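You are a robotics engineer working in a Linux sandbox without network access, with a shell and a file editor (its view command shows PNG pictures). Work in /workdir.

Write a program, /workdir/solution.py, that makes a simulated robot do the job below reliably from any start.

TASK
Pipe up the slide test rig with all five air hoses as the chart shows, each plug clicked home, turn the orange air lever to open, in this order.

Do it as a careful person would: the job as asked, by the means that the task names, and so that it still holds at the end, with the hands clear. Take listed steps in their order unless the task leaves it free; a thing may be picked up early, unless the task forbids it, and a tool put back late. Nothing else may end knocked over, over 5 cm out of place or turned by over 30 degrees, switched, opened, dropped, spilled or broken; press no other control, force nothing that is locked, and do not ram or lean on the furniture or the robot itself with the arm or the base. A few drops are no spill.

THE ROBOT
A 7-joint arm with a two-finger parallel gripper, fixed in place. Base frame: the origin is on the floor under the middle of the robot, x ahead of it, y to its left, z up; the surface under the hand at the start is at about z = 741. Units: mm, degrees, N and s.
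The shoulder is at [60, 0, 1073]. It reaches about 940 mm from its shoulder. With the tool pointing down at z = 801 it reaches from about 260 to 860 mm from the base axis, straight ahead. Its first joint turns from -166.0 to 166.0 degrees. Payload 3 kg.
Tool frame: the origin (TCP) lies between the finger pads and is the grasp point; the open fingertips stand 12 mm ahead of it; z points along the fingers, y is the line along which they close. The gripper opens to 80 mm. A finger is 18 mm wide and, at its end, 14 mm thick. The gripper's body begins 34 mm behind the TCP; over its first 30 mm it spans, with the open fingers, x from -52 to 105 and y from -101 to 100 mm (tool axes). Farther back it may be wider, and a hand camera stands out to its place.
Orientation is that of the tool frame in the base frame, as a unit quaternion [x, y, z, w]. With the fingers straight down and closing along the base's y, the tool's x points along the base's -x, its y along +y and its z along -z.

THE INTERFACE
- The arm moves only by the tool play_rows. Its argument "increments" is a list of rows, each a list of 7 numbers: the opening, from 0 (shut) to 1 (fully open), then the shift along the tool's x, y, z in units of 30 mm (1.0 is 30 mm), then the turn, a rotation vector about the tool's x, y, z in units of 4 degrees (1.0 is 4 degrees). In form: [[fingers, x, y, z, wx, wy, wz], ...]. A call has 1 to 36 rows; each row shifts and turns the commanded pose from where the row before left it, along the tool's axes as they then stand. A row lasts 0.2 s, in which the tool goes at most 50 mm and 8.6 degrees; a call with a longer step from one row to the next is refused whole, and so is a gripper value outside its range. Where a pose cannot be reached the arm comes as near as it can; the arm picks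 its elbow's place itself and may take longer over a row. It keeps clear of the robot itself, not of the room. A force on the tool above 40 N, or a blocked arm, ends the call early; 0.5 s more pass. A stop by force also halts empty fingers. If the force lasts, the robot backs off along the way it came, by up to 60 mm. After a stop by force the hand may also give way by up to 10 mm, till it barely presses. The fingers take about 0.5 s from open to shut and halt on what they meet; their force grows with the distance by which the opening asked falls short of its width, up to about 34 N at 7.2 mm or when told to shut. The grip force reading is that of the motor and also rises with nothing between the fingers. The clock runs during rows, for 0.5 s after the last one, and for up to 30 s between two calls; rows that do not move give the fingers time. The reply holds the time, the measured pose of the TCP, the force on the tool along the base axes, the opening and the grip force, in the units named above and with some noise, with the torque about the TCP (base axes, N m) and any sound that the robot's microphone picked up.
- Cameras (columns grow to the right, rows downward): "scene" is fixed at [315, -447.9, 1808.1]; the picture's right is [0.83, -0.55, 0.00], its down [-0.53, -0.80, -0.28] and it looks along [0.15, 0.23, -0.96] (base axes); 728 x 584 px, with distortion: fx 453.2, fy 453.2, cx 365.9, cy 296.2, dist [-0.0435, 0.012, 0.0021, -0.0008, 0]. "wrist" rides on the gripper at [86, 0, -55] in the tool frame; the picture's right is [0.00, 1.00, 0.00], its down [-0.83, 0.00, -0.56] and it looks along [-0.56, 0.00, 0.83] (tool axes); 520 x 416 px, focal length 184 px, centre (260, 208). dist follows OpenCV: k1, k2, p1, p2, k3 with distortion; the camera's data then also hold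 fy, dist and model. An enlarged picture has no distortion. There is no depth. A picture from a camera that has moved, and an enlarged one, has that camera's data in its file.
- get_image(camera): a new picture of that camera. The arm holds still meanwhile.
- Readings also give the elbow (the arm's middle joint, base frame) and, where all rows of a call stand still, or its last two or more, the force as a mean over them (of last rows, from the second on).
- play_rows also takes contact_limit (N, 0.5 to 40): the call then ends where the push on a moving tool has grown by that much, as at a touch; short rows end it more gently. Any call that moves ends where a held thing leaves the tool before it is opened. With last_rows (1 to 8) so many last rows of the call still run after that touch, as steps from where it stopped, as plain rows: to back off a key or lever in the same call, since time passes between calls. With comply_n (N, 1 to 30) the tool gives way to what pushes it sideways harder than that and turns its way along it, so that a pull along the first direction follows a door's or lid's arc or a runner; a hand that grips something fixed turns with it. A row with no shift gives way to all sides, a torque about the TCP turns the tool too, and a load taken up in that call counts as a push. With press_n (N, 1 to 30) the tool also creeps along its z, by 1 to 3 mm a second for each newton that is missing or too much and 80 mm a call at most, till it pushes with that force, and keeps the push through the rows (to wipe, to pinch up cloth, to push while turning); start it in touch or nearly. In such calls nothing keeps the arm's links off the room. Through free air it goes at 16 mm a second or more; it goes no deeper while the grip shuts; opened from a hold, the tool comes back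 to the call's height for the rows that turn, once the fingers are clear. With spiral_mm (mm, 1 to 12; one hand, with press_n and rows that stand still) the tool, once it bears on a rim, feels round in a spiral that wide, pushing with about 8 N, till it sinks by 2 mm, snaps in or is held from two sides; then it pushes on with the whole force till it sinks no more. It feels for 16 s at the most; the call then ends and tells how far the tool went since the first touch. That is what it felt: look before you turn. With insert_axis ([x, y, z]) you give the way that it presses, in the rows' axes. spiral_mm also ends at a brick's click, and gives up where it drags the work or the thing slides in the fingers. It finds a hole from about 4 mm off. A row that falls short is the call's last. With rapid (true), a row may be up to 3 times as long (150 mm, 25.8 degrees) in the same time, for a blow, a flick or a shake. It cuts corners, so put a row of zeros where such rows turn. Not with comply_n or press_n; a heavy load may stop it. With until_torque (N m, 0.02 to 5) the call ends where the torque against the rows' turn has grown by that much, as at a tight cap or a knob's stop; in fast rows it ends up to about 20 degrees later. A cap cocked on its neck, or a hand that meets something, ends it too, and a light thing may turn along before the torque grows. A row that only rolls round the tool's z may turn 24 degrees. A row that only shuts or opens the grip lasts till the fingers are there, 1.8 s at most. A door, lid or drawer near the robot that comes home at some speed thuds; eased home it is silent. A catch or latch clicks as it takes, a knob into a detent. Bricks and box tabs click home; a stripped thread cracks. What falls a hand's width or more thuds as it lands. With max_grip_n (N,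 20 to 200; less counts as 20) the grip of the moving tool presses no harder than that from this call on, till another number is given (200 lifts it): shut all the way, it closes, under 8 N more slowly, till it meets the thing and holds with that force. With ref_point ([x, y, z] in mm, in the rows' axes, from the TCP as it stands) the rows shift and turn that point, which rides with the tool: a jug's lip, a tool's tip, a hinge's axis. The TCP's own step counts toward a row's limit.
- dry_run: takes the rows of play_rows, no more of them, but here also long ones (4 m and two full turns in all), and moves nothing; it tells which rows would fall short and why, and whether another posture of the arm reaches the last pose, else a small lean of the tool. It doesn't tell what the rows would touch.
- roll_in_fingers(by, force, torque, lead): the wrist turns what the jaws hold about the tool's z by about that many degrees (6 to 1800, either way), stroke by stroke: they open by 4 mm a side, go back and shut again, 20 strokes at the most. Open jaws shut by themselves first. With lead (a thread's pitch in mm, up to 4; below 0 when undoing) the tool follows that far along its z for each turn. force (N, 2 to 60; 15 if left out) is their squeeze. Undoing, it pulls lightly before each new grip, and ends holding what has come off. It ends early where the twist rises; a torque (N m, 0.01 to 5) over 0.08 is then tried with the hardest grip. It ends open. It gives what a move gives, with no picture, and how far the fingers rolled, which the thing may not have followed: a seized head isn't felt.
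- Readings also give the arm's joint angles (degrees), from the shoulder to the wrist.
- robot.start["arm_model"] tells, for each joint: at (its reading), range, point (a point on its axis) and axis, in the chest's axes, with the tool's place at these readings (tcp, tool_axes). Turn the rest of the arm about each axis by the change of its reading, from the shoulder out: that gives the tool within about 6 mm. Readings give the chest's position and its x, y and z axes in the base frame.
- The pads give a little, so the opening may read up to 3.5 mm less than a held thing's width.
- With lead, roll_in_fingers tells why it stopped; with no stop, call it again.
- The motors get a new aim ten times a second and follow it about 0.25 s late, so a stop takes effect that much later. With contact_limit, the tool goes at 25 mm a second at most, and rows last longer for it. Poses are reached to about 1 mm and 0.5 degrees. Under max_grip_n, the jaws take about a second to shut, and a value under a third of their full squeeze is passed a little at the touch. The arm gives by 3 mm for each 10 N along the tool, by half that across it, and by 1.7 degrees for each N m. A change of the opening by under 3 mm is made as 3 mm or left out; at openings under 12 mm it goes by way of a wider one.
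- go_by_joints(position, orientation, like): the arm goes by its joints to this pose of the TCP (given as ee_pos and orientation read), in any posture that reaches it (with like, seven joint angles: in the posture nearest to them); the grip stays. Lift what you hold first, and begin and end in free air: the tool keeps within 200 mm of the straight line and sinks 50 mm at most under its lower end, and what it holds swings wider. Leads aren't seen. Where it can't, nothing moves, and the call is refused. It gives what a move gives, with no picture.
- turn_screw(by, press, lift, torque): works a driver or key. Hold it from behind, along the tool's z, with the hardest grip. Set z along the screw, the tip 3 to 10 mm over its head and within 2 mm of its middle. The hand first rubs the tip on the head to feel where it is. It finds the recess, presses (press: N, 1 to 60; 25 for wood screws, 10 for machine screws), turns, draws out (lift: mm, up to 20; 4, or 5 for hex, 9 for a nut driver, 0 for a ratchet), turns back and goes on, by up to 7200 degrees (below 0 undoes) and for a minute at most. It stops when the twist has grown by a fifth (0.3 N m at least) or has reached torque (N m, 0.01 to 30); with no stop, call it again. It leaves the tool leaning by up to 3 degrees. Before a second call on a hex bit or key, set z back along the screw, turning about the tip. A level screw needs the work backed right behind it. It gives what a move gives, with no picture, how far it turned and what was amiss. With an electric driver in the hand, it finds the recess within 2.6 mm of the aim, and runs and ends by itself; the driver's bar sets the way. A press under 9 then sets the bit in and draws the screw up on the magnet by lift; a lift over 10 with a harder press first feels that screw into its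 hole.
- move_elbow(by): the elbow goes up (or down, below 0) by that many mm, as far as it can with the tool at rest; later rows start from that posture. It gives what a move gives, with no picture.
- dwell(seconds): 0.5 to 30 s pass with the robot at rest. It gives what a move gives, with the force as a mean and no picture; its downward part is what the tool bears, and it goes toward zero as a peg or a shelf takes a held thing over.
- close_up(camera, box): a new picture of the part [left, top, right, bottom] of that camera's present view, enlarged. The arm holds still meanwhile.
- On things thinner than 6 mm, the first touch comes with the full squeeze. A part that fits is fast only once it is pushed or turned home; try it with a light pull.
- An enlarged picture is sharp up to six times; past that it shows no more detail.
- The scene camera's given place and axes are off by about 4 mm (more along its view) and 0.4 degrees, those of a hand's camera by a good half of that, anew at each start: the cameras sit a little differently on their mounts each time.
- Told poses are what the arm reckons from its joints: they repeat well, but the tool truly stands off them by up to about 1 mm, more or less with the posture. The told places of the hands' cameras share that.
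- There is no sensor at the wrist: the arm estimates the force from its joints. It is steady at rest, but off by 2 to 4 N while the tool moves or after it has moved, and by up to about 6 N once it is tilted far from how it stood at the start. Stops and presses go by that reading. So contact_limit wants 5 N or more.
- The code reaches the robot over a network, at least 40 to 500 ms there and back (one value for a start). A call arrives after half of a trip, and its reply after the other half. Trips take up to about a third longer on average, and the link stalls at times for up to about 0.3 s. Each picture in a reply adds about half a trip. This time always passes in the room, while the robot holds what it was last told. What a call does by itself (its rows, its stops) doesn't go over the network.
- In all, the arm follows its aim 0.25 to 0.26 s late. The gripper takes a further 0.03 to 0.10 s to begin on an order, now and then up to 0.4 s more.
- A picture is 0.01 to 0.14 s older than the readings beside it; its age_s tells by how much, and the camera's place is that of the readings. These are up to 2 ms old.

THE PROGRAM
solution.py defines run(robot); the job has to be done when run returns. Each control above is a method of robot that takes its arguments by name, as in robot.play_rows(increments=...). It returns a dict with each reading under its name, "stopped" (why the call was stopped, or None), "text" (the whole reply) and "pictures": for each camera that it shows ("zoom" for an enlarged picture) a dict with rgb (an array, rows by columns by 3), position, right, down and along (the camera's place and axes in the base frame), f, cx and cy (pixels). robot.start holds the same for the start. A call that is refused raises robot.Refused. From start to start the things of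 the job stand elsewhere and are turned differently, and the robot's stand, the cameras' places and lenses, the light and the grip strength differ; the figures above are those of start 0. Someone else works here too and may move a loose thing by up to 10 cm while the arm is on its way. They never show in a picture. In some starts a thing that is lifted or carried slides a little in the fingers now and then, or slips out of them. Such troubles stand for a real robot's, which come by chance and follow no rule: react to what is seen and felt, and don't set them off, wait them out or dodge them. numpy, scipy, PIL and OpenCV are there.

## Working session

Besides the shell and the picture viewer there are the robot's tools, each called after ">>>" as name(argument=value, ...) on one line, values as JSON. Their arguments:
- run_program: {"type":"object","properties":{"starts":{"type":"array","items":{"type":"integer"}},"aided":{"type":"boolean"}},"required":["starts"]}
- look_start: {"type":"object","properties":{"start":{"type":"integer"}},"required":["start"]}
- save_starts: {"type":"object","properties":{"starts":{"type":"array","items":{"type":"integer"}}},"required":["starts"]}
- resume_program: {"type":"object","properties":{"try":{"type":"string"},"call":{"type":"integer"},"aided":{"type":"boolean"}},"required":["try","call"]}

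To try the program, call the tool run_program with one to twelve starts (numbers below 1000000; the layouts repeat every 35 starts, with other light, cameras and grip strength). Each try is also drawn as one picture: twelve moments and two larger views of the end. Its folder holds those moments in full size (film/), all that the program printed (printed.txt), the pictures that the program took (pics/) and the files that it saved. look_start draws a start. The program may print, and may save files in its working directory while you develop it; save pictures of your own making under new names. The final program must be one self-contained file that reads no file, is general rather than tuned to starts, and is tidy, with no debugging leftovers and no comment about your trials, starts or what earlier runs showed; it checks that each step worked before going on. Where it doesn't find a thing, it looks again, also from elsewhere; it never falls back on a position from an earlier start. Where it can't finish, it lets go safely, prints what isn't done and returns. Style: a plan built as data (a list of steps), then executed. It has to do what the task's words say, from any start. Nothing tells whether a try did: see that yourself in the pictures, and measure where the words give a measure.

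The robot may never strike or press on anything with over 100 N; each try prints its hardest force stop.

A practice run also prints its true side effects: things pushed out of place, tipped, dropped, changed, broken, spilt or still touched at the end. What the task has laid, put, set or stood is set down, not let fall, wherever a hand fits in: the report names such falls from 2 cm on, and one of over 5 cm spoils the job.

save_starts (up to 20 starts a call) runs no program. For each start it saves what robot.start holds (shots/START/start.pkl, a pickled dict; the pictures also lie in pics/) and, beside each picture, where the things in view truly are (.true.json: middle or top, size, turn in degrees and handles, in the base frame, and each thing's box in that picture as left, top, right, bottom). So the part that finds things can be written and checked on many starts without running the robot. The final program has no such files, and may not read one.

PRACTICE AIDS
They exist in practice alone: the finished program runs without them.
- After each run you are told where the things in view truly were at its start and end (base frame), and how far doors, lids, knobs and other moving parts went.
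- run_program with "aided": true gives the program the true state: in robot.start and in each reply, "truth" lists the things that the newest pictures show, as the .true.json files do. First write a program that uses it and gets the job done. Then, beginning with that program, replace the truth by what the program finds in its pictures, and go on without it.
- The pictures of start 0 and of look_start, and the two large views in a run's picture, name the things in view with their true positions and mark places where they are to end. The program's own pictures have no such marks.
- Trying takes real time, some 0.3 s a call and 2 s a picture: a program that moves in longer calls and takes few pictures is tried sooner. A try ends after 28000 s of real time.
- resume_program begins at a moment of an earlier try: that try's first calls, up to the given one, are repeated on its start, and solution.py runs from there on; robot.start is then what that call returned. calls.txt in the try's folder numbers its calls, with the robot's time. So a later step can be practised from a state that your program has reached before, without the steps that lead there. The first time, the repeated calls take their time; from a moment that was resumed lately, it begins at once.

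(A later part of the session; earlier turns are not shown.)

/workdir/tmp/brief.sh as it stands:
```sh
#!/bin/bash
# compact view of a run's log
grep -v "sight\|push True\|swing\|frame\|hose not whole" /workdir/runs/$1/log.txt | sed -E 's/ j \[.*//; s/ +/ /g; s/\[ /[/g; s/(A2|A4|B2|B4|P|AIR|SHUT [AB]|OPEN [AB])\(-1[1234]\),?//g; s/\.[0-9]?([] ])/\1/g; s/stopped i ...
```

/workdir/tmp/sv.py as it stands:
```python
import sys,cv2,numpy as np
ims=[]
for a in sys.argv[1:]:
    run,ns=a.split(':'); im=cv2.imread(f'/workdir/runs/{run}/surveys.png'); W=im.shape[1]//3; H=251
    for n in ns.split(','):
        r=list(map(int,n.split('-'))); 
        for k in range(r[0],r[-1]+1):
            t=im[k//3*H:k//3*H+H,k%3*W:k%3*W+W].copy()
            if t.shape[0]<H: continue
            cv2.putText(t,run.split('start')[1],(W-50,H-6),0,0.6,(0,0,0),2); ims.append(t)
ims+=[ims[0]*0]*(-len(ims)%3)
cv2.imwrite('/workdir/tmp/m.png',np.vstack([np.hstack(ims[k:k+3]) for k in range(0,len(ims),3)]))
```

>>> run_program(starts=[27,28,29,32,33,34,15,19,12,16,18,7], aided=true)

```text
start 27: the program ran to its end; ended at 522 s after 355 calls; force stops 0; side effects: none; picture: runs/032_start27/film.png
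truly, at the start (base frame, mm): red air hose middle [319.0, 308.0, 744.0]; red hose plug middle [440.0, 178.0, 748.0], turned -130.0 degrees; red hose plug middle [468.0, 212.0, 748.0], turned -130.0 degrees; yellow air hose middle [302.0, 437.0, 744.0]; yellow hose plug middle [399.0, 339.0, 748.0], turned -126.0 degrees; yellow hose plug middle [425.0, 374.0, 748.0], turned -126.0 degrees; blue air hose middle [282.0, 614.0, 745.0]; blue hose plug middle [311.0, 514.0, 748.0], turned -152.0 degrees; blue hose plug middle [350.0, 535.0, 748.0], turned -152.0 degrees; yellow air hose middle [591.0, 223.0, 745.0]; yellow hose plug middle [471.0, 293.0, 748.0], turned 52.0 degrees; yellow hose plug middle [501.0, 325.0, 748.0], turned 53.0 degrees; blue air hose middle [647.0, 228.0, 745.0]; blue hose plug middle [542.0, 251.0, 748.0], turned 64.0 degrees; blue hose plug middle [580.0, 311.0, 748.0], turned 53.0 degrees; orange air lever middle [377.0, 664.0, 836.0], turned to 0.0 degrees (shut 0.0, open 90.0)
truly, at the end (base frame, mm): red air hose middle [353.0, 430.0, 755.0]; red hose plug middle [570.0, 415.0, 782.0], turned -45.0 degrees; red hose plug middle [323.0, 662.0, 782.0], turned -45.0 degrees; yellow air hose middle [392.0, 435.0, 753.0]; yellow hose plug middle [546.0, 439.0, 782.0], turned -45.0 degrees; yellow hose plug middle [394.0, 592.0, 782.0], turned -45.0 degrees; blue air hose middle [415.0, 436.0, 764.0]; blue hose plug middle [450.0, 535.0, 782.0], turned 135.0 degrees; blue hose plug middle [521.0, 464.0, 782.0], turned -40.0 degrees; yellow air hose middle [583.0, 271.0, 760.0]; yellow hose plug middle [595.0, 390.0, 782.0], turned -45.0 degrees; yellow hose plug middle [747.0, 238.0, 782.0], turned -46.0 degrees; blue air hose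 middle [595.0, 277.0, 763.0]; blue hose plug middle [620.0, 365.0, 782.0], turned -46.0 degrees; blue hose plug middle [691.0, 294.0, 782.0], turned -43.0 degrees; orange air lever middle [325.0, 664.0, 836.0], turned to 90.0 degrees (shut 0.0, open 90.0)
truly, parts that move: orange air lever turns from 0 (shut) to 90 (open) degrees: 0 at the start, 0 to 90 on the way, 90 at the end
PAIRS OK [522s c355] !! done | surveys 20 tugs 5 setbacks 0 pops 0 lay 2 hang 0 stray 0

start 28: the program ran to its end; ended at 424 s after 272 calls; force stops 0; side effects: none; picture: runs/032_start28/film.png
truly, at the start (base frame, mm): red air hose middle [385.0, 254.0, 743.0]; red hose plug middle [529.0, 149.0, 748.0], turned -119.0 degrees; red hose plug middle [550.0, 187.0, 748.0], turned -119.0 degrees; yellow air hose middle [403.0, 446.0, 744.0]; yellow hose plug middle [497.0, 352.0, 748.0], turned -136.0 degrees; yellow hose plug middle [528.0, 383.0, 748.0], turned -136.0 degrees; blue air hose middle [378.0, 590.0, 745.0]; blue hose plug middle [419.0, 495.0, 748.0], turned -144.0 degrees; blue hose plug middle [455.0, 521.0, 748.0], turned -144.0 degrees; yellow air hose middle [605.0, 172.0, 744.0]; yellow hose plug middle [531.0, 288.0, 748.0], turned 24.0 degrees; yellow hose plug middle [571.0, 306.0, 748.0], turned 24.0 degrees; blue air hose middle [735.0, 208.0, 745.0]; blue hose plug middle [666.0, 284.0, 748.0], turned 30.0 degrees; blue hose plug middle [704.0, 306.0, 748.0], turned 30.0 degrees; orange air lever middle [483.0, 629.0, 836.0], turned to 0.0 degrees (shut 0.0, open 90.0)
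truly, at the end (base frame, mm): red air hose middle [435.0, 406.0, 754.0]; red hose plug middle [677.0, 379.0, 782.0], turned -45.0 degrees; red hose plug middle [429.0, 627.0, 782.0], turned -45.0 degrees; yellow air hose middle [497.0, 396.0, 755.0]; yellow hose plug middle [652.0, 404.0, 782.0], turned -45.0 degrees; yellow hose plug middle [500.0, 556.0, 782.0], turned -45.0 degrees; blue air hose middle [557.0, 397.0, 762.0]; blue hose plug middle [627.0, 429.0, 782.0], turned -45.0 degrees; blue hose plug middle [556.0, 500.0, 782.0], turned -44.0 degrees; yellow air hose middle [692.0, 194.0, 756.0]; yellow hose plug middle [701.0, 355.0, 782.0], turned -45.0 degrees; yellow hose plug middle [853.0, 203.0, 782.0], turned -45.0 degrees; blue air hose middle [736.0, 232.0, 765.0]; blue hose plug middle [726.0, 330.0, 782.0], turned -45.0 degrees; blue hose plug middle [797.0, 259.0, 782.0], turned 134.0 degrees; orange air lever middle [431.0, 629.0, 836.0], turned to 90.0 degrees (shut 0.0, open 90.0)
truly, parts that move: orange air lever turns from 0 (shut) to 90 (open) degrees: 0 at the start, 0 to 90 on the way, 90 at the end
PAIRS OK [423s c272] !! done | surveys 16 tugs 3 setbacks 1 pops 0 lay 0 hang 0 stray 0

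start 29: the program ran to its end; ended at 844 s after 584 calls; force stops 1, the hardest at 40 N; side effects: none; picture: runs/032_start29/film.png
truly, at the start (base frame, mm): red air hose middle [350.0, 322.0, 744.0]; red hose plug middle [462.0, 184.0, 748.0], turned -133.0 degrees; red hose plug middle [493.0, 217.0, 748.0], turned -133.0 degrees; yellow air hose middle [337.0, 505.0, 744.0]; yellow hose plug middle [431.0, 408.0, 748.0], turned -134.0 degrees; yellow hose plug middle [461.0, 440.0, 748.0], turned -134.0 degrees; blue air hose middle [336.0, 636.0, 745.0]; blue hose plug middle [365.0, 537.0, 748.0], turned -151.0 degrees; blue hose plug middle [403.0, 558.0, 748.0], turned -151.0 degrees; yellow air hose middle [570.0, 206.0, 744.0]; yellow hose plug middle [507.0, 328.0, 748.0], turned 18.0 degrees; yellow hose plug middle [549.0, 342.0, 748.0], turned 18.0 degrees; blue air hose middle [741.0, 189.0, 745.0]; blue hose plug middle [677.0, 270.0, 748.0], turned 26.0 degrees; blue hose plug middle [716.0, 290.0, 748.0], turned 26.0 degrees; orange air lever middle [447.0, 664.0, 836.0], turned to 0.0 degrees (shut 0.0, open 90.0)
truly, at the end (base frame, mm): red air hose middle [404.0, 443.0, 755.0]; red hose plug middle [641.0, 415.0, 783.0], turned -45.0 degrees; red hose plug middle [394.0, 662.0, 782.0], turned -45.0 degrees; yellow air hose middle [481.0, 439.0, 763.0]; yellow hose plug middle [616.0, 440.0, 782.0], turned 136.0 degrees; yellow hose plug middle [464.0, 592.0, 782.0], turned -45.0 degrees; blue air hose middle [477.0, 448.0, 766.0]; blue hose plug middle [521.0, 535.0, 782.0], turned 135.0 degrees; blue hose plug middle [592.0, 464.0, 782.0], turned 133.0 degrees; yellow air hose middle [654.0, 231.0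, 754.0]; yellow hose plug middle [666.0, 390.0, 782.0], turned -45.0 degrees; yellow hose plug middle [818.0, 238.0, 782.0], turned -45.0 degrees; blue air hose middle [670.0, 270.0, 772.0]; blue hose plug middle [690.0, 364.0, 782.0], turned -44.0 degrees; blue hose plug middle [761.0, 294.0, 783.0], turned 138.0 degrees; orange air lever middle [396.0, 664.0, 836.0], turned to 90.0 degrees (shut 0.0, open 90.0)
truly, parts that move: orange air lever turns from 0 (shut) to 90 (open) degrees: 0 at the start, 0 to 90 on the way, 90 at the end
PAIRS OK [844s c584] !! done | surveys 34 tugs 15 setbacks 16 pops 1 lay 2 hang 8 stray 0

start 32: the program ran to its end; ended at 333 s after 229 calls; force stops 0; side effects: none; picture: runs/032_start32/film.png
truly, at the start (base frame, mm): red air hose middle [473.0, 171.0, 744.0]; red hose plug middle [560.0, 33.0, 748.0], turned -165.0 degrees; red hose plug middle [603.0, 44.0, 748.0], turned -165.0 degrees; yellow air hose middle [492.0, 366.0, 744.0]; yellow hose plug middle [556.0, 243.0, 748.0], turned -143.0 degrees; yellow hose plug middle [592.0, 270.0, 748.0], turned -143.0 degrees; blue air hose middle [398.0, 513.0, 745.0]; blue hose plug middle [418.0, 411.0, 748.0], turned -157.0 degrees; blue hose plug middle [458.0, 428.0, 749.0], turned -157.0 degrees; yellow air hose middle [662.0, 50.0, 744.0]; yellow hose plug middle [602.0, 175.0, 748.0], turned 16.0 degrees; yellow hose plug middle [644.0, 187.0, 748.0], turned 16.0 degrees; blue air hose middle [798.0, 36.0, 745.0]; blue hose plug middle [725.0, 109.0, 748.0], turned 33.0 degrees; blue hose plug middle [762.0, 133.0, 748.0], turned 33.0 degrees; orange air lever middle [483.0, 558.0, 836.0], turned to 0.0 degrees (shut 0.0, open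 90.0)
truly, at the end (base frame, mm): red air hose middle [460.0, 334.0, 752.0]; red hose plug middle [676.0, 309.0, 783.0], turned -45.0 degrees; red hose plug middle [429.0, 556.0, 782.0], turned -45.0 degrees; yellow air hose middle [500.0, 398.0, 759.0]; yellow hose plug middle [652.0, 334.0, 782.0], turned -45.0 degrees; yellow hose plug middle [500.0, 485.0, 783.0], turned -46.0 degrees; blue air hose middle [511.0, 355.0, 768.0]; blue hose plug middle [627.0, 358.0, 783.0], turned -45.0 degrees; blue hose plug middle [556.0, 429.0, 783.0], turned -45.0 degrees; yellow air hose middle [693.0, 130.0, 758.0]; yellow hose plug middle [701.0, 284.0, 782.0], turned -45.0 degrees; yellow hose plug middle [853.0, 132.0, 782.0], turned -46.0 degrees; blue air hose middle [695.0, 155.0, 762.0]; blue hose plug middle [726.0, 259.0, 783.0], turned -45.0 degrees; blue hose plug middle [797.0, 189.0, 782.0], turned -45.0 degrees; orange air lever middle [431.0, 558.0, 836.0], turned to 90.0 degrees (shut 0.0, open 90.0)
truly, parts that move: orange air lever turns from 0 (shut) to 90 (open) degrees: 0 at the start, 0 to 90 on the way, 90 at the end
PAIRS OK [333s c229] !! done | surveys 13 tugs 1 setbacks 0 pops 0 lay 0 hang 0 stray 0

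start 33: the program ran to its end; ended at 478 s after 297 calls; force stops 0; side effects: none; picture: runs/032_start33/film.png
truly, at the start (base frame, mm): red air hose middle [312.0, 265.0, 744.0]; red hose plug middle [447.0, 150.0, 748.0], turned -123.0 degrees; red hose plug middle [472.0, 186.0, 748.0], turned -123.0 degrees; yellow air hose middle [211.0, 464.0, 744.0]; yellow hose plug middle [292.0, 352.0, 748.0], turned -135.0 degrees; yellow hose plug middle [323.0, 383.0, 748.0], turned -135.0 degrees; blue air hose middle [424.0, 429.0, 744.0]; blue hose plug middle [440.0, 327.0, 748.0], turned -159.0 degrees; blue hose plug middle [482.0, 342.0, 748.0], turned -159.0 degrees; yellow air hose middle [606.0, 126.0, 744.0]; yellow hose plug middle [552.0, 216.0, 748.0], turned 67.0 degrees; yellow hose plug middle [569.0, 257.0, 748.0], turned 67.0 degrees; blue air hose middle [704.0, 96.0, 744.0]; blue hose plug middle [610.0, 139.0, 749.0], turned 53.0 degrees; blue hose plug middle [637.0, 174.0, 748.0], turned 53.0 degrees; orange air lever middle [412.0, 558.0, 836.0], turned to 0.0 degrees (shut 0.0, open 90.0)
truly, at the end (base frame, mm): red air hose middle [375.0, 334.0, 755.0]; red hose plug middle [606.0, 309.0, 783.0], turned -45.0 degrees; red hose plug middle [358.0, 556.0, 782.0], turned -45.0 degrees; yellow air hose middle [409.0, 335.0, 756.0]; yellow hose plug middle [581.0, 333.0, 782.0], turned -45.0 degrees; yellow hose plug middle [429.0, 485.0, 783.0], turned -45.0 degrees; blue air hose middle [445.0, 337.0, 764.0]; blue hose plug middle [556.0, 358.0, 783.0], turned -44.0 degrees; blue hose plug middle [486.0, 429.0, 782.0], turned -45.0 degrees; yellow air hose middle [630.0, 176.0, 760.0]; yellow hose plug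 middle [631.0, 284.0, 782.0], turned -45.0 degrees; yellow hose plug middle [783.0, 132.0, 782.0], turned -44.0 degrees; blue air hose middle [646.0, 163.0, 769.0]; blue hose plug middle [655.0, 259.0, 782.0], turned 135.0 degrees; blue hose plug middle [726.0, 189.0, 782.0], turned -45.0 degrees; orange air lever middle [360.0, 558.0, 836.0], turned to 90.0 degrees (shut 0.0, open 90.0)
truly, parts that move: orange air lever turns from 0 (shut) to 90 (open) degrees: 0 at the start, 0 to 90 on the way, 90 at the end
PAIRS OK [478s c297] !! done | surveys 16 tugs 3 setbacks 1 pops 0 lay 0 hang 1 stray 0

start 34: the program ran to its end; ended at 666 s after 389 calls; force stops 0; side effects: none; picture: runs/032_start34/film.png
truly, at the start (base frame, mm): red air hose middle [402.0, 185.0, 744.0]; red hose plug middle [534.0, 65.0, 748.0], turned -125.0 degrees; red hose plug middle [559.0, 101.0, 748.0], turned -125.0 degrees; yellow air hose middle [452.0, 324.0, 744.0]; yellow hose plug middle [559.0, 236.0, 748.0], turned -120.0 degrees; yellow hose plug middle [581.0, 274.0, 748.0], turned -120.0 degrees; blue air hose middle [415.0, 467.0, 745.0]; blue hose plug middle [490.0, 395.0, 748.0], turned -122.0 degrees; blue hose plug middle [513.0, 433.0, 747.0], turned -123.0 degrees; yellow air hose middle [687.0, 112.0, 744.0]; yellow hose plug middle [632.0, 200.0, 748.0], turned 69.0 degrees; yellow hose plug middle [648.0, 241.0, 748.0], turned 69.0 degrees; blue air hose middle [790.0, 106.0, 744.0]; blue hose plug middle [690.0, 131.0, 749.0], turned 64.0 degrees; blue hose plug middle [709.0, 170.0, 748.0], turned 64.0 degrees; orange air lever middle [483.0, 558.0, 836.0], turned to 0.0 degrees (shut 0.0, open 90.0)
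truly, at the end (base frame, mm): red air hose middle [441.0, 335.0, 754.0]; red hose plug middle [676.0, 309.0, 783.0], turned -46.0 degrees; red hose plug middle [429.0, 556.0, 782.0], turned -45.0 degrees; yellow air hose middle [495.0, 336.0, 757.0]; yellow hose plug middle [652.0, 334.0, 782.0], turned -45.0 degrees; yellow hose plug middle [500.0, 485.0, 782.0], turned -45.0 degrees; blue air hose middle [512.0, 346.0, 766.0]; blue hose plug middle [627.0, 358.0, 782.0], turned -44.0 degrees; blue hose plug middle [556.0, 429.0, 783.0], turned -44.0 degrees; yellow air hose middle [688.0, 125.0, 755.0]; yellow hose plug middle [701.0, 284.0, 782.0], turned -45.0 degrees; yellow hose plug middle [853.0, 132.0, 782.0], turned -44.0 degrees; blue air hose middle [693.0, 157.0, 765.0]; blue hose plug middle [726.0, 259.0, 783.0], turned -46.0 degrees; blue hose plug middle [797.0, 188.0, 783.0], turned -45.0 degrees; orange air lever middle [431.0, 558.0, 836.0], turned to 90.0 degrees (shut 0.0, open 90.0)
truly, parts that move: orange air lever turns from 0 (shut) to 90 (open) degrees: 0 at the start, 0 to 90 on the way, 90 at the end
PAIRS OK [665s c389] !! done | surveys 18 tugs 6 setbacks 10 pops 0 lay 0 hang 9 stray 0

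start 15: the program ran to its end; ended at 441 s after 303 calls; force stops 0; side effects: none; picture: runs/032_start15/film.png
truly, at the start (base frame, mm): red air hose middle [446.0, 185.0, 744.0]; red hose plug middle [528.0, 27.0, 748.0], turned -145.0 degrees; red hose plug middle [564.0, 52.0, 748.0], turned -145.0 degrees; yellow air hose middle [368.0, 391.0, 744.0]; yellow hose plug middle [446.0, 319.0, 748.0], turned -164.0 degrees; yellow hose plug middle [489.0, 331.0, 748.0], turned -164.0 degrees; blue air hose middle [326.0, 505.0, 745.0]; blue hose plug middle [375.0, 414.0, 748.0], turned -140.0 degrees; blue hose plug middle [408.0, 442.0, 748.0], turned -140.0 degrees; yellow air hose middle [617.0, 68.0, 744.0]; yellow hose plug middle [527.0, 176.0, 748.0], turned 13.0 degrees; yellow hose plug middle [570.0, 186.0, 748.0], turned 13.0 degrees; blue air hose middle [719.0, 100.0, 745.0]; blue hose plug middle [629.0, 150.0, 748.0], turned 49.0 degrees; blue hose plug middle [658.0, 183.0, 748.0], turned 49.0 degrees; orange air lever middle [412.0, 558.0, 836.0], turned to 0.0 degrees (shut 0.0, open 90.0)
truly, at the end (base frame, mm): red air hose middle [403.0, 329.0, 758.0]; red hose plug middle [606.0, 309.0, 782.0], turned -45.0 degrees; red hose plug middle [358.0, 556.0, 782.0], turned -45.0 degrees; yellow air hose middle [411.0, 370.0, 762.0]; yellow hose plug middle [581.0, 334.0, 782.0], turned -45.0 degrees; yellow hose plug middle [429.0, 485.0, 782.0], turned -45.0 degrees; blue air hose middle [436.0, 358.0, 763.0]; blue hose plug middle [556.0, 358.0, 783.0], turned -46.0 degrees; blue hose plug middle [485.0, 429.0, 782.0], turned -46.0 degrees; yellow air hose middle [636.0, 117.0, 757.0]; yellow hose plug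 middle [630.0, 284.0, 782.0], turned -45.0 degrees; yellow hose plug middle [782.0, 132.0, 782.0], turned -45.0 degrees; blue air hose middle [617.0, 161.0, 766.0]; blue hose plug middle [655.0, 259.0, 783.0], turned -46.0 degrees; blue hose plug middle [726.0, 188.0, 783.0], turned -45.0 degrees; orange air lever middle [360.0, 558.0, 836.0], turned to 90.0 degrees (shut 0.0, open 90.0)
truly, parts that move: orange air lever turns from 0 (shut) to 90 (open) degrees: 0 at the start, 0 to 90 on the way, 90 at the end
PAIRS OK [441s c303] !! done | surveys 17 tugs 3 setbacks 0 pops 0 lay 0 hang 0 stray 0

start 19: the program ran to its end; ended at 754 s after 450 calls; force stops 1, the hardest at 40 N; side effects: none; picture: runs/032_start19/film.png
truly, at the start (base frame, mm): red air hose middle [366.0, -110.0, 747.0]; red hose plug middle [425.0, -201.0, 748.0], turned 178.0 degrees; red hose plug middle [469.0, -202.0, 748.0], turned 178.0 degrees; yellow air hose middle [374.0, 60.0, 744.0]; yellow hose plug middle [391.0, -77.0, 748.0], turned -164.0 degrees; yellow hose plug middle [433.0, -65.0, 748.0], turned -164.0 degrees; blue air hose middle [578.0, 77.0, 744.0]; blue hose plug middle [528.0, -4.0, 748.0], turned 146.0 degrees; blue hose plug middle [565.0, -29.0, 748.0], turned 146.0 degrees; yellow air hose middle [535.0, -398.0, 744.0]; yellow hose plug middle [510.0, -263.0, 748.0], turned 1.0 degrees; yellow hose plug middle [554.0, -262.0, 748.0], turned 1.0 degrees; blue air hose middle [455.0, -439.0, 745.0]; blue hose plug middle [432.0, -338.0, 748.0], turned 0.0 degrees; blue hose plug middle [476.0, -338.0, 748.0], turned 0.0 degrees; orange air lever middle [636.0, 104.0, 836.0], turned to 0.0 degrees (shut 0.0, open 90.0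)
truly, at the end (base frame, mm): red air hose middle [482.0, -69.0, 762.0]; red hose plug middle [597.0, -210.0, 782.0], turned -90.0 degrees; red hose plug middle [597.0, 140.0, 782.0], turned 90.0 degrees; yellow air hose middle [474.0, -61.0, 756.0]; yellow hose plug middle [597.0, -175.0, 782.0], turned -90.0 degrees; yellow hose plug middle [596.0, 40.0, 782.0], turned -90.0 degrees; blue air hose middle [505.0, -77.0, 762.0]; blue hose plug middle [596.0, -140.0, 783.0], turned -89.0 degrees; blue hose plug middle [597.0, -40.0, 782.0], turned -90.0 degrees; yellow air hose middle [519.0, -365.0, 762.0]; yellow hose plug middle [597.0, -245.0, 782.0], turned -89.0 degrees; yellow hose plug middle [597.0, -460.0, 782.0], turned -89.0 degrees; blue air hose middle [507.0, -351.0, 766.0]; blue hose plug middle [597.0, -380.0, 783.0], turned 89.0 degrees; blue hose plug middle [597.0, -280.0, 782.0], turned 89.0 degrees; orange air lever middle [599.0, 140.0, 836.0], turned to 90.0 degrees (shut 0.0, open 90.0)
truly, parts that move: orange air lever turns from 0 (shut) to 90 (open) degrees: 0 at the start, 0 to 90 on the way, 90 at the end
PAIRS OK [754s c450] !! done | surveys 24 tugs 9 setbacks 2 pops 0 lay 2 hang 1 stray 0

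start 12: the program ran to its end; ended at 513 s after 311 calls; force stops 0; side effects: none; picture: runs/032_start12/film.png
truly, at the start (base frame, mm): red air hose middle [408.0, 43.0, 714.0]; red hose plug middle [564.0, -13.0, 748.0], turned -100.0 degrees; red hose plug middle [574.0, 30.0, 748.0], turned -101.0 degrees; yellow air hose middle [270.0, 376.0, 744.0]; yellow hose plug middle [354.0, 267.0, 748.0], turned -133.0 degrees; yellow hose plug middle [384.0, 298.0, 748.0], turned -133.0 degrees; blue air hose middle [362.0, 473.0, 744.0]; blue hose plug middle [391.0, 374.0, 748.0], turned -152.0 degrees; blue hose plug middle [430.0, 394.0, 748.0], turned -152.0 degrees; yellow air hose middle [611.0, 153.0, 745.0]; yellow hose plug middle [555.0, 236.0, 748.0], turned 75.0 degrees; yellow hose plug middle [566.0, 278.0, 748.0], turned 75.0 degrees; blue air hose middle [706.0, 71.0, 745.0]; blue hose plug middle [625.0, 135.0, 748.0], turned 39.0 degrees; blue hose plug middle [659.0, 162.0, 748.0], turned 39.0 degrees; orange air lever middle [412.0, 558.0, 836.0], turned to 0.0 degrees (shut 0.0, open 90.0)
truly, at the end (base frame, mm): red air hose middle [396.0, 312.0, 756.0]; red hose plug middle [606.0, 309.0, 783.0], turned 141.0 degrees; red hose plug middle [358.0, 556.0, 782.0], turned -45.0 degrees; yellow air hose middle [416.0, 325.0, 758.0]; yellow hose plug middle [581.0, 333.0, 782.0], turned -45.0 degrees; yellow hose plug middle [429.0, 485.0, 782.0], turned -45.0 degrees; blue air hose middle [449.0, 329.0, 763.0]; blue hose plug middle [556.0, 358.0, 783.0], turned -45.0 degrees; blue hose plug middle [486.0, 429.0, 783.0], turned -44.0 degrees; yellow air hose middle [636.0, 143.0, 760.0]; yellow hose plug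 middle [631.0, 284.0, 782.0], turned -44.0 degrees; yellow hose plug middle [783.0, 132.0, 782.0], turned -45.0 degrees; blue air hose middle [626.0, 153.0, 763.0]; blue hose plug middle [655.0, 259.0, 783.0], turned -46.0 degrees; blue hose plug middle [726.0, 188.0, 783.0], turned -46.0 degrees; orange air lever middle [360.0, 558.0, 836.0], turned to 90.0 degrees (shut 0.0, open 90.0)
truly, parts that move: orange air lever turns from 0 (shut) to 90 (open) degrees: 0 at the start, 0 to 90 on the way, 90 at the end
PAIRS OK [513s c311] !! done | surveys 17 tugs 4 setbacks 0 pops 0 lay 1 hang 0 stray 0

start 16: the program ran to its end; ended at 398 s after 274 calls; force stops 0; side effects: none; picture: runs/032_start16/film.png
truly, at the start (base frame, mm): red air hose middle [357.0, 223.0, 744.0]; red hose plug middle [496.0, 111.0, 748.0], turned -122.0 degrees; red hose plug middle [519.0, 149.0, 748.0], turned -122.0 degrees; yellow air hose middle [502.0, 342.0, 744.0]; yellow hose plug middle [535.0, 208.0, 748.0], turned -157.0 degrees; yellow hose plug middle [576.0, 225.0, 748.0], turned -157.0 degrees; blue air hose middle [355.0, 320.0, 745.0]; blue hose plug middle [446.0, 270.0, 748.0], turned -106.0 degrees; blue hose plug middle [459.0, 312.0, 748.0], turned -106.0 degrees; yellow air hose middle [678.0, 53.0, 744.0]; yellow hose plug middle [576.0, 145.0, 748.0], turned 39.0 degrees; yellow hose plug middle [610.0, 173.0, 748.0], turned 39.0 degrees; blue air hose middle [773.0, 10.0, 745.0]; blue hose plug middle [703.0, 86.0, 748.0], turned 30.0 degrees; blue hose plug middle [741.0, 108.0, 748.0], turned 30.0 degrees; orange air lever middle [447.0, 523.0, 836.0], turned to 0.0 degrees (shut 0.0, open 90.0)
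truly, at the end (base frame, mm): red air hose middle [409.0, 298.0, 754.0]; red hose plug middle [641.0, 273.0, 783.0], turned -45.0 degrees; red hose plug middle [394.0, 521.0, 782.0], turned -45.0 degrees; yellow air hose middle [475.0, 344.0, 758.0]; yellow hose plug middle [616.0, 298.0, 782.0], turned -46.0 degrees; yellow hose plug middle [464.0, 450.0, 782.0], turned -45.0 degrees; blue air hose middle [479.0, 302.0, 763.0]; blue hose plug middle [592.0, 323.0, 782.0], turned -45.0 degrees; blue hose plug middle [521.0, 393.0, 783.0], turned -44.0 degrees; yellow air hose middle [672.0, 98.0, 761.0]; yellow hose plug middle [666.0, 249.0, 782.0], turned -45.0 degrees; yellow hose plug middle [818.0, 97.0, 782.0], turned -45.0 degrees; blue air hose middle [664.0, 117.0, 760.0]; blue hose plug middle [691.0, 224.0, 782.0], turned -45.0 degrees; blue hose plug middle [761.0, 153.0, 782.0], turned -46.0 degrees; orange air lever middle [396.0, 523.0, 836.0], turned to 90.0 degrees (shut 0.0, open 90.0)
truly, parts that move: orange air lever turns from 0 (shut) to 90 (open) degrees: 0 at the start, 0 to 90 on the way, 90 at the end
PAIRS OK [398s c274] !! done | surveys 15 tugs 3 setbacks 0 pops 0 lay 0 hang 0 stray 0

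start 18: the program ran to its end; ended at 773 s after 572 calls; force stops 0; side effects: none; picture: runs/032_start18/film.png
truly, at the start (base frame, mm): red air hose middle [305.0, 312.0, 746.0]; red hose plug middle [435.0, 222.0, 748.0], turned -141.0 degrees; red hose plug middle [469.0, 250.0, 748.0], turned -141.0 degrees; yellow air hose middle [325.0, 433.0, 744.0]; yellow hose plug middle [371.0, 303.0, 748.0], turned -151.0 degrees; yellow hose plug middle [410.0, 324.0, 748.0], turned -151.0 degrees; blue air hose middle [223.0, 530.0, 745.0]; blue hose plug middle [307.0, 473.0, 749.0], turned -109.0 degrees; blue hose plug middle [331.0, 523.0, 748.0], turned -106.0 degrees; yellow air hose middle [558.0, 153.0, 744.0]; yellow hose plug middle [511.0, 282.0, 748.0], turned 11.0 degrees; yellow hose plug middle [554.0, 291.0, 748.0], turned 11.0 degrees; blue air hose middle [736.0, 118.0, 744.0]; blue hose plug middle [642.0, 144.0, 748.0], turned 73.0 degrees; blue hose plug middle [655.0, 186.0, 748.0], turned 73.0 degrees; orange air lever middle [377.0, 594.0, 836.0], turned to 0.0 degrees (shut 0.0, open 90.0)
truly, at the end (base frame, mm): red air hose middle [357.0, 403.0, 757.0]; red hose plug middle [570.0, 344.0, 783.0], turned -45.0 degrees; red hose plug middle [323.0, 592.0, 782.0], turned 135.0 degrees; yellow air hose middle [393.0, 405.0, 758.0]; yellow hose plug middle [545.0, 369.0, 782.0], turned -46.0 degrees; yellow hose plug middle [394.0, 521.0, 782.0], turned -45.0 degrees; blue air hose middle [415.0, 363.0, 763.0]; blue hose plug middle [521.0, 394.0, 782.0], turned -45.0 degrees; blue hose plug middle [450.0, 464.0, 783.0], turned -45.0 degrees; yellow air hose middle [577.0, 218.0, 757.0]; yellow hose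 plug middle [595.0, 319.0, 782.0], turned -45.0 degrees; yellow hose plug middle [747.0, 167.0, 782.0], turned -46.0 degrees; blue air hose middle [627.0, 218.0, 773.0]; blue hose plug middle [691.0, 224.0, 782.0], turned -45.0 degrees; blue hose plug middle [620.0, 295.0, 782.0], turned -45.0 degrees; orange air lever middle [325.0, 594.0, 836.0], turned to 90.0 degrees (shut 0.0, open 90.0)
truly, parts that move: orange air lever turns from 0 (shut) to 90 (open) degrees: 0 at the start, 0 to 90 on the way, 90 at the end
PAIRS OK [773s c572] !! done | surveys 33 tugs 14 setbacks 8 pops 1 lay 1 hang 3 stray 0

start 7: the program ran to its end; ended at 499 s after 321 calls; force stops 0; side effects: none; picture: runs/032_start7/film.png
truly, at the start (base frame, mm): red air hose middle [277.0, 298.0, 744.0]; red hose plug middle [419.0, 191.0, 748.0], turned -119.0 degrees; red hose plug middle [440.0, 229.0, 748.0], turned -120.0 degrees; yellow air hose middle [253.0, 513.0, 744.0]; yellow hose plug middle [312.0, 389.0, 748.0], turned -145.0 degrees; yellow hose plug middle [348.0, 413.0, 748.0], turned -145.0 degrees; blue air hose middle [237.0, 592.0, 746.0]; blue hose plug middle [323.0, 529.0, 748.0], turned -123.0 degrees; blue hose plug middle [334.0, 570.0, 748.0], turned -112.0 degrees; yellow air hose middle [582.0, 206.0, 744.0]; yellow hose plug middle [467.0, 283.0, 748.0], turned 47.0 degrees; yellow hose plug middle [497.0, 315.0, 748.0], turned 47.0 degrees; blue air hose middle [664.0, 257.0, 744.0]; blue hose plug middle [564.0, 278.0, 748.0], turned 66.0 degrees; blue hose plug middle [581.0, 319.0, 748.0], turned 66.0 degrees; orange air lever middle [377.0, 664.0, 836.0], turned to 0.0 degrees (shut 0.0, open 90.0)
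truly, at the end (base frame, mm): red air hose middle [346.0, 426.0, 754.0]; red hose plug middle [570.0, 415.0, 782.0], turned -45.0 degrees; red hose plug middle [323.0, 662.0, 782.0], turned -45.0 degrees; yellow air hose middle [374.0, 442.0, 756.0]; yellow hose plug middle [546.0, 439.0, 782.0], turned -45.0 degrees; yellow hose plug middle [394.0, 591.0, 783.0], turned -45.0 degrees; blue air hose middle [421.0, 464.0, 768.0]; blue hose plug middle [521.0, 464.0, 782.0], turned 136.0 degrees; blue hose plug middle [450.0, 535.0, 782.0], turned -48.0 degrees; yellow air hose middle [590.0, 264.0, 757.0]; yellow hose plug middle [595.0, 390.0, 782.0], turned -46.0 degrees; yellow hose plug middle [747.0, 238.0, 782.0], turned -46.0 degrees; blue air hose middle [616.0, 289.0, 768.0]; blue hose plug middle [620.0, 365.0, 782.0], turned -45.0 degrees; blue hose plug middle [691.0, 295.0, 782.0], turned -45.0 degrees; orange air lever middle [325.0, 664.0, 836.0], turned to 90.0 degrees (shut 0.0, open 90.0)
truly, parts that move: orange air lever turns from 0 (shut) to 90 (open) degrees: 0 at the start, 0 to 90 on the way, 90 at the end
PAIRS OK [499s c321] !! done | surveys 18 tugs 3 setbacks 0 pops 0 lay 1 hang 0 stray 0
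```

```bash
cd /workdir; tmp/brief.sh 032_start29 120 | grep -v "took\|strand\|changed by" | sed -n '9,75p'; python3 tmp/sv.py 032_start29:4-27
```

```text
[134s c89] survey 4 b:(-89 -129 70),(-48 -143 69),(-79 269 -105),(-119 281 -104) y: r:(-257 -36 -88),(-303 -37 -88)
[134s c89] PLUG blue B2 [-89 -128 70 ] cost 0 [-91 -134 758 55 23 ] lag 0 wind 70
[147s c96] play_rows  4: the held thing left the tool; the commanded pose is [] F [0.4, -1.9, -0]
[147s c96] !! connect blue B2 SHUT B: the arm did not arrive ( 4: the held thing left the tool; the commanded pose is no
[153s c103] survey 5 b:(-84 -122 68),(-49 -143 71),(-79 269 -107),(-119 281 -104) y: r:(-257 -35 -88),(-303 -37 -89)
[153s c103] PLUG blue SHUT B [-48 -142 70] cost 3 [-49 -145 757 18 12 ] lag 0 wind 71
[167s c111] LAY READY
[167s c111] set down [-131 -229 755 -0 0 ]
[179s c121] survey 6 b:(-129 -229 -6),(-85 -121 62),(-80 268 -106),(-119 280 -105) y: r:(-257 -35 -89),(-303 -37 -88)
[179s c121] TUG blue [array([-129 , -228.5, -6])]
[186s c125] !! connect blue B2 SHUT B: there is no room for the jaws
[188s c128] survey 7 b:(-129 -229 -6),(-85 -121 61),(-79 269 -107),(-119 281 -103) y: r:(-257 -35 -88),(-303 -37 -89)
[188s c128] TUG blue [array([-128.8, -228.6, -6])]
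[196s c132] !! connect blue B2 SHUT B: there is no room for the jaws
[198s c135] survey 8 b:(-128 -230 -2),(-85 -122 61),(-119 281 -105),(-79 269 -105) y: r:(-257 -36 -88),(-303 -37 -89)
[198s c135] PLUG blue B2 [-84 -121 60] cost 0 [-87 -126 757 45 12 ] lag 0 wind 61
[223s c153] survey 9 b:(-89 -142 -102),(-79 269 -106),(-119 281 -105) y: r:(-257 -35 -88),(-302 -37 -89)
[223s c153] TUG blue [array([-88.8, -141.9, -101])]
[237s c162] set down [-149 19 760 -95 0 ]
[248s c169] !! A hose hangs on a finger; laying it off.
[248s c169] shed 1 [-150 19 828 -94 -0]
[257s c176] !! A hose hangs on a finger; laying it off.
[257s c176] shed 1 [-129 15 836 -95 0]
[272s c188] survey 10 b:(-79 269 -106),(-119 281 -104),(-132 -79 -147) y: r:(-257 -36 -87),(-303 -37 -89)
[272s c188] TUG blue [array([-131.8, -78.7, -147])]
[285s c197] set down [-164 74 760 -2 0 ]
[296s c208] survey 11 b:(-132 35 -159),(-119 281 -104),(-79 269 -106) y: r:(-257 -35 -88),(-303 -37 -88)
[296s c208] PLUG blue SHUT B [-131 34 -159] cost 2 [-125 37 755 20 0 ] lag -180 wind -159
[306s c214] set down [-130 19 755 165 0 ]
[319s c223] !! A hose hangs on a finger; laying it off.
[319s c223] shed 1 [-130 19 858 165 -0 ]
[328s c230] !! A hose hangs on a finger; laying it off.
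[328s c230] shed 1 [-152 -24 837 165 -0]
[338s c239] !! A hose hangs on a finger; laying it off.
[338s c239] shed 1 [-163 -67 870 165 0]
[349s c248] !! A hose hangs on a finger; laying it off.
[349s c248] shed -1 [-175 -111 870 165 -0]
[362s c255] survey 12 b:(-127 17 -18),(-79 269 -106),(-119 281 -104) y: r:(-257 -36 -88),(-303 -37 -88)
[362s c255] TUG blue [array([-126.5, 16.8, -17])]
[375s c264] play_rows  1:  passed its limit at 40 N (the [] F [0.6, -0.6, 0]
[378s c266] set down [-159 -50 760 52 0 ]
[396s c277] survey 13 b:(-137 -24 33),(-79 269 -106),(-119 281 -105) y: r:(-257 -35 -89),(-303 -37 -88)
[396s c277] TUG blue [array([-137.4, -23.7, 33])]
[410s c286] set down [-217 -68 760 10 0 ]
[421s c297] survey 14 b:(-167 -74 1),(-79 269 -106),(-119 281 -104),(-172 -86 -31) y: r:(-302 -37 -88),(-257 -36 -88)
[421s c297] TUG blue [array([-167.4, -74.4, 1])]
[436s c306] set down [-70 45 760 -6 0 ]
[448s c315] survey 15 b:(-95 17 -105),(-119 281 -104),(-79 269 -106),(-109 23 -133) y: r:(-257 -35 -88),(-302 -37 -89)
[448s c315] TUG blue [array([-109.4, 23.1, -133])]
[454s c319] !! connect blue B2 SHUT B: there is no room for the jaws
[456s c322] survey 16 b:(-95 17 -106),(-79 269 -106),(-119 281 -105),(-110 24 -135) y: r:(-257 -35 -88),(-303 -37 -88)
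[456s c322] TUG blue [array([-109.6, 23.7, -135])]
[463s c326] !! connect blue B2 SHUT B: there is no room for the jaws
[465s c329] survey 17 b:(-95 17 -105),(-119 281 -104),(-79 269 -106),(-109 23 -133) y: r:(-257 -35 -88),(-302 -37 -88)
[465s c329] TUG blue [array([-109.2, 23.4, -132])]
[471s c333] !! connect blue B2 SHUT B: the hand cannot get there
[474s c336] survey 18 b:(-95 17 -106),(-79 269 -105),(-119 281 -105),(-109 23 -132) y: r:(-257 -36 -88),(-303 -37 -88)
[474s c336] TUG blue [array([-109.4, 22.9, -132 ])]
[479s c340] !! connect blue B2 SHUT B: there is no room for the jaws
[482s c343] survey 19 b:(-95 17 -107),(-119 281 -104),(-79 269 -106),(-110 23 -134) y: r:(-257 -36 -88),(-303 -37 -88)
[482s c343] TUG blue [array([-109.8, 23.4, -133])]
[495s c352] set down [-131 -95 760 -95 0 ]
[500s c353] play_rows None ['heard: pop'] F [1.0, 0.8, 0]
[512s c363] still home? A4 1 False
[512s c363] survey 20 b:(-141 -55 61),(-119 281 -104),(-79 269 -106) y:(-96 -84 55) r:(-303 -37 -88),(-258 -36 -89)
[512s c363] PLUG blue SHUT B [-171 -123 -85 ] cost 8 [-172 -121 757 -70 12 ] lag 0 wind -85
[518s c365] !! connect blue B2 SHUT B: the blue plug is not where it was expected
```

View /workdir/tmp/m.png

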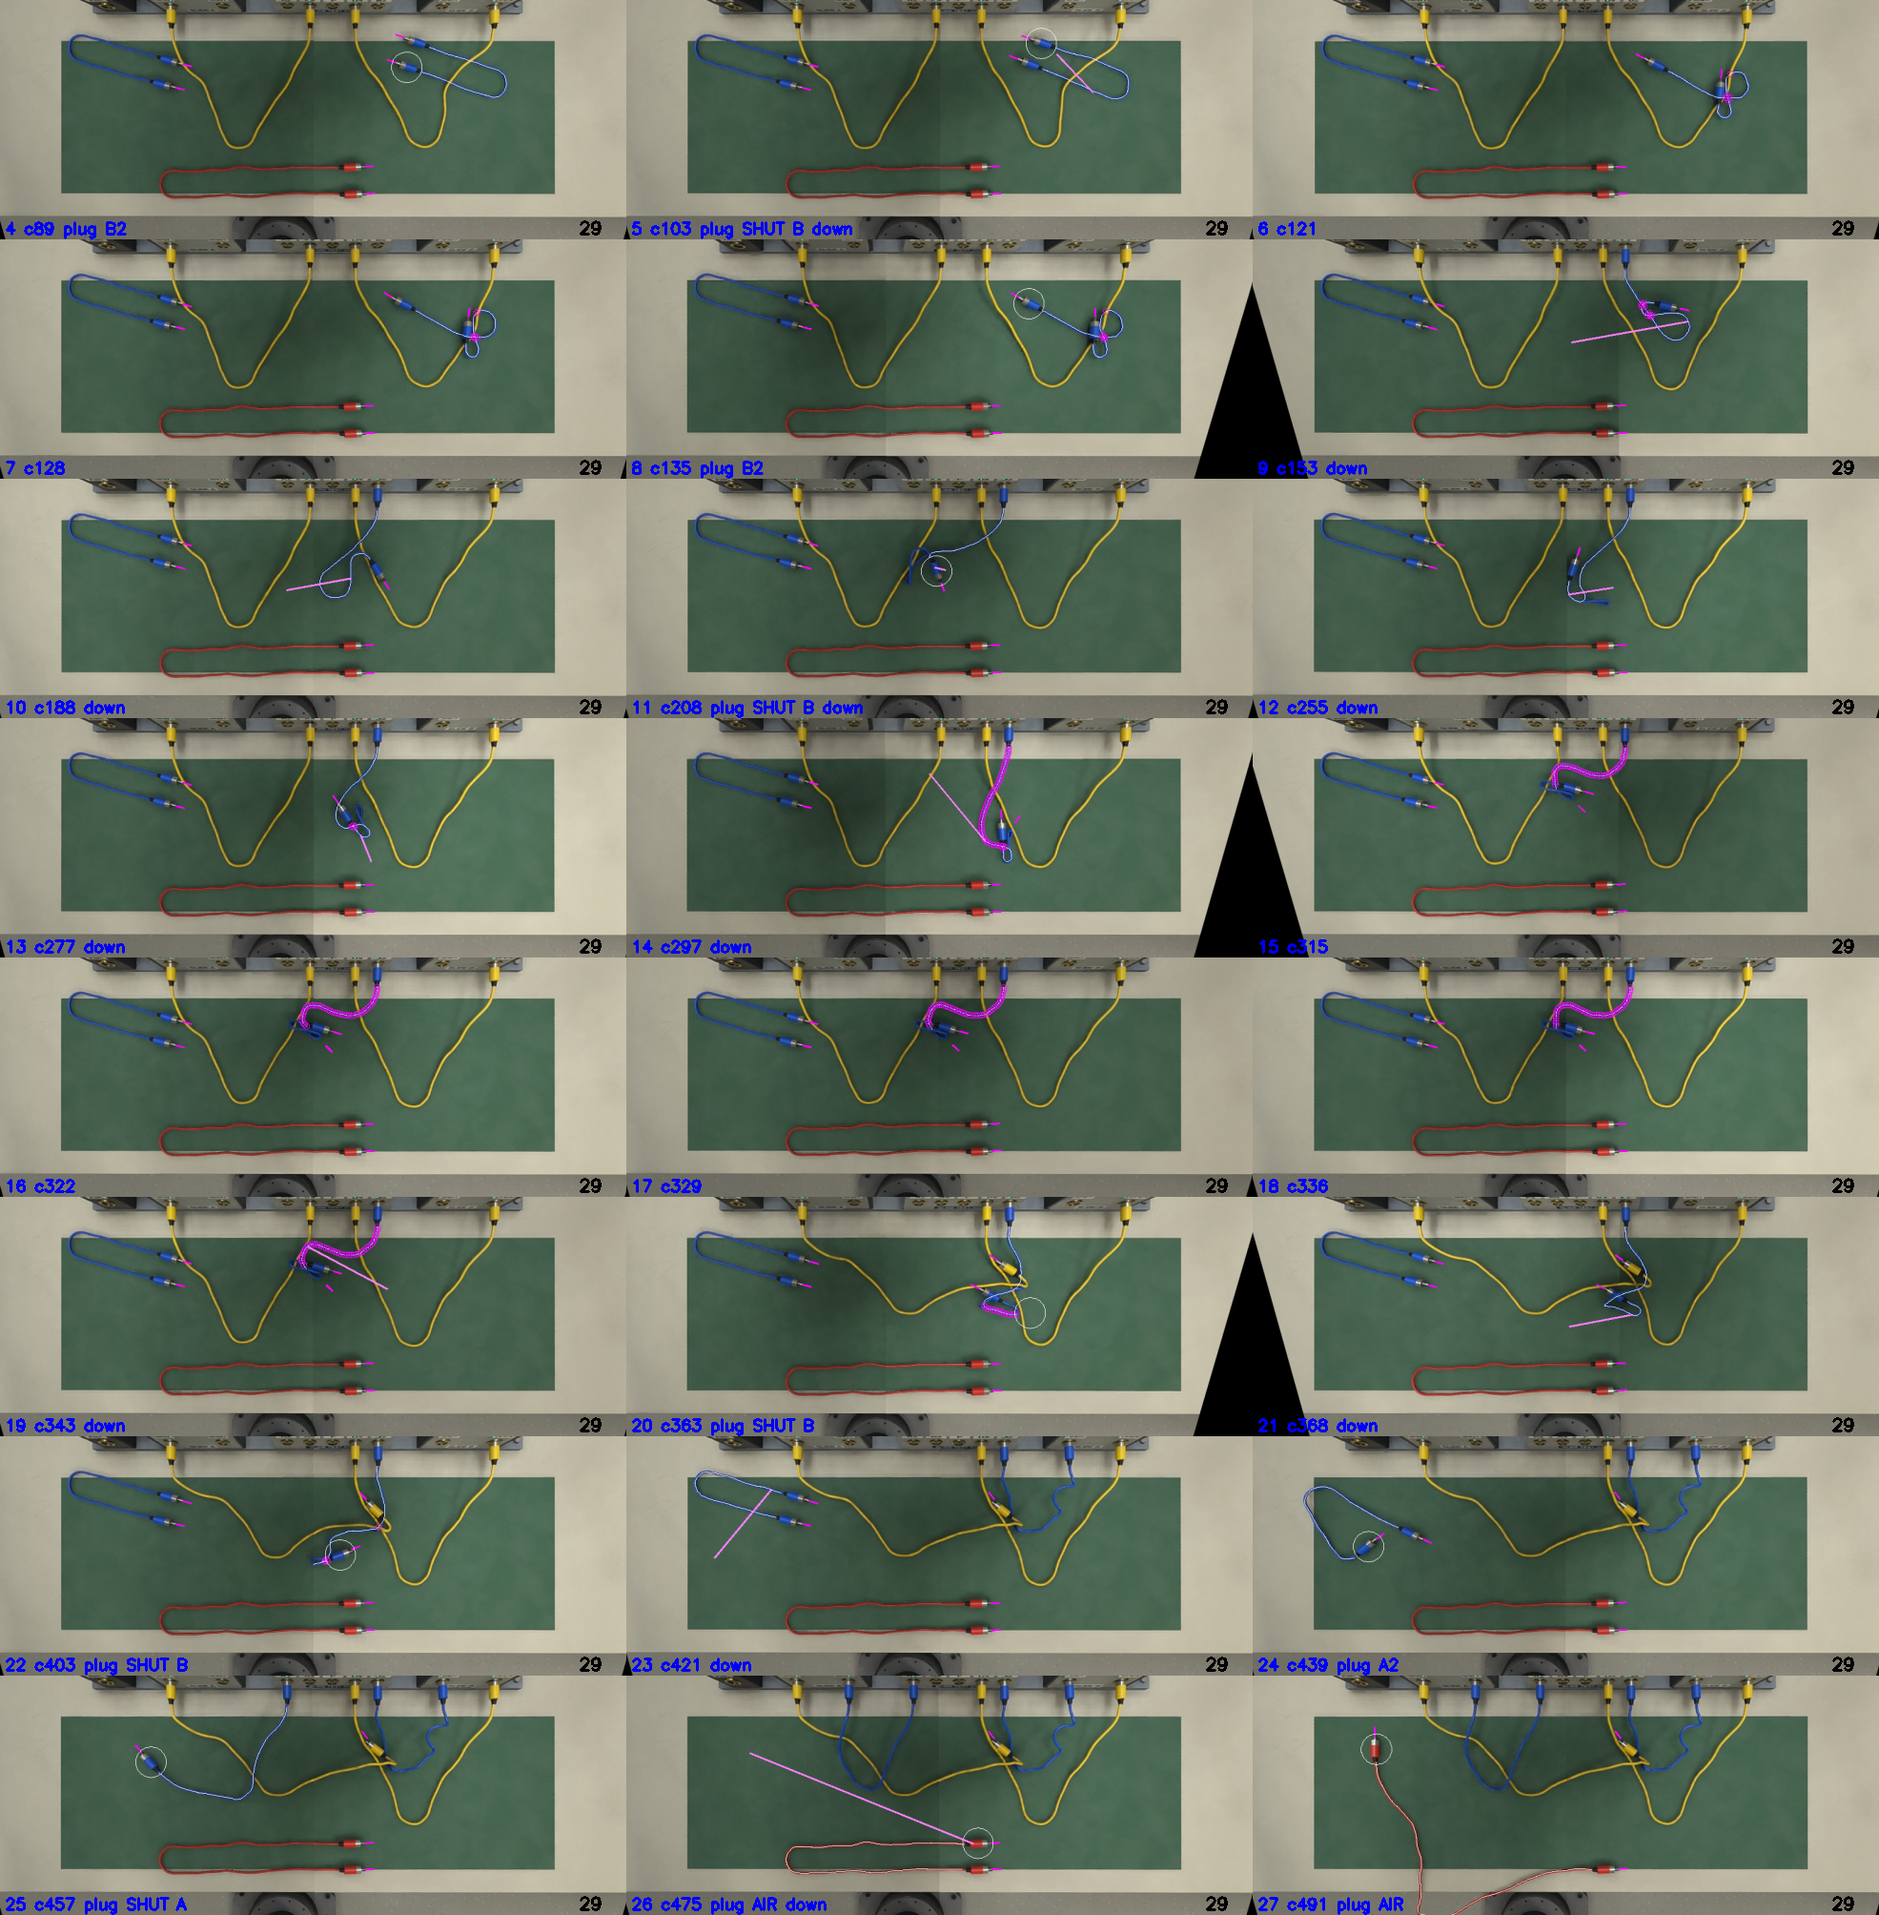

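```bash
cd /workdir; tmp/brief.sh 032_start18 110 | grep -v "took\|strand\|changed by\|survey\|set down" | sed -n '5,50p'; python3 tmp/sv.py 032_start18:4-27
```

```text
[122s c89] PLUG blue SHUT B [-63 -171 116] cost 4 [-62 -174 757 -21 12 ] lag 180 wind 117
[147s c104] PLUG blue SHUT B [-156 -221 66] cost 0 [-159 -228 757 66 12 ] lag 0 wind 66
[170s c122] PLUG blue B2 [-115 -183 129 ] cost 13 [-111 -188 756 129 9 ] lag 0 wind 129
[176s c124] !! connect blue B2 SHUT B: the blue plug is not where it was expected
[180s c127] TUG blue [array([-115 , -182.5, 127 ])]
[208s c148] TUG blue [array([-134.3, -241.2, 22])]
[215s c152] !! connect blue B2 SHUT B: there is no room for the jaws
[217s c155] TUG blue [array([-134.4, -239.7, 26])]
[243s c175] TUG blue [array([-154.1, -207.8, -3])]
[260s c185] play_rows None ['heard: pop'] F [-1.1, 0.3, -0]
[271s c197] still home? SHUT B 1 False
[271s c197] PLUG blue B2 [-54 -199 -13] cost 1 [-58 -198 757 16 12 ] lag 0 wind -13
[294s c215] TUG blue [array([-163.6, -173.7, 134])]
[318s c233] PLUG blue SHUT B [-127 -243 -181 ] cost 3 [-122 -243 755 -31 0 ] lag -180 wind -181
[345s c248] TUG blue [array([-129 , -231.5, -12])]
[365s c264] !! A hose hangs on a finger; laying it off.
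[365s c264] shed -1 [-158 -52 828 59 -0]
[378s c276] TUG blue [array([-193.4, -62.8, 169 ])]
[397s c292] !! A hose hangs on a finger; laying it off.
[397s c292] shed -1 [-101 -41 827 28 -0]
[409s c303] TUG blue [array([-139.9, -114.3, -143 ])]
[431s c323] TUG blue [array([-102.3, -15.3, -120])]
[436s c327] !! connect blue B2 SHUT B: there is no room for the jaws
[438s c330] TUG blue [array([-102.5, -15.4, -119])]
[444s c334] !! connect blue B2 SHUT B: there is no room for the jaws
[446s c337] TUG blue [array([-102.7, -15.4, -120])]
[452s c341] !! connect blue B2 SHUT B: there is no room for the jaws
[454s c344] TUG blue [array([-102.2, -17.3, -120])]
[479s c364] PLUG blue SHUT B [-112 -36 -35 ] cost 3 [-115 -33 755 -35 0 ] lag -360 wind -395
[499s c379] !! A hose hangs on a finger; laying it off.
[499s c379] shed -1 [-146 -111 857 90 0 ]
[514s c392] PLUG blue SHUT B [-140 -109 91] cost 2 [-140 -116 755 -88 0 ] lag -180 wind -269
[547s c411] PLUG blue SHUT B [-143 -127 -44] cost 1 [-147 -123 757 -29 12 ] lag 0 wind -44
[572s c430] TUG blue [array([-135.9, 229.9, -76])]
[596s c450] PLUG blue A2 [-173 290 -35 ] cost 0 [-178 294 756 -35 9 ] lag 0 wind -35
[620s c468] PLUG blue SHUT A [-51 302 21] cost 0 [-57 300 757 21 12 ] lag 0 wind 21
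[646s c487] TUG red [array([-127 , 12 , -176])]
[678s c506] PLUG red P [-193 10 -94] cost 0 [-193 17 756 -94 9 ] lag 0 wind -95
[704s c524] PLUG red AIR [-257 58 -39] cost 1 [-262 63 756 -39 5 ] lag 0 wind -40
[713s c530] LAY READY
[728s c540] PLUG red AIR [-101 351 -3] cost 1 [-108 351 757 -3 17 ] lag 0 wind -4
[758s c563] lever 4.5
[771s c571] lever 89.5
[773s c572] !! All five hoses are plugged in and the air lever is open.
[773s c572] END real 837 cpu 81
```

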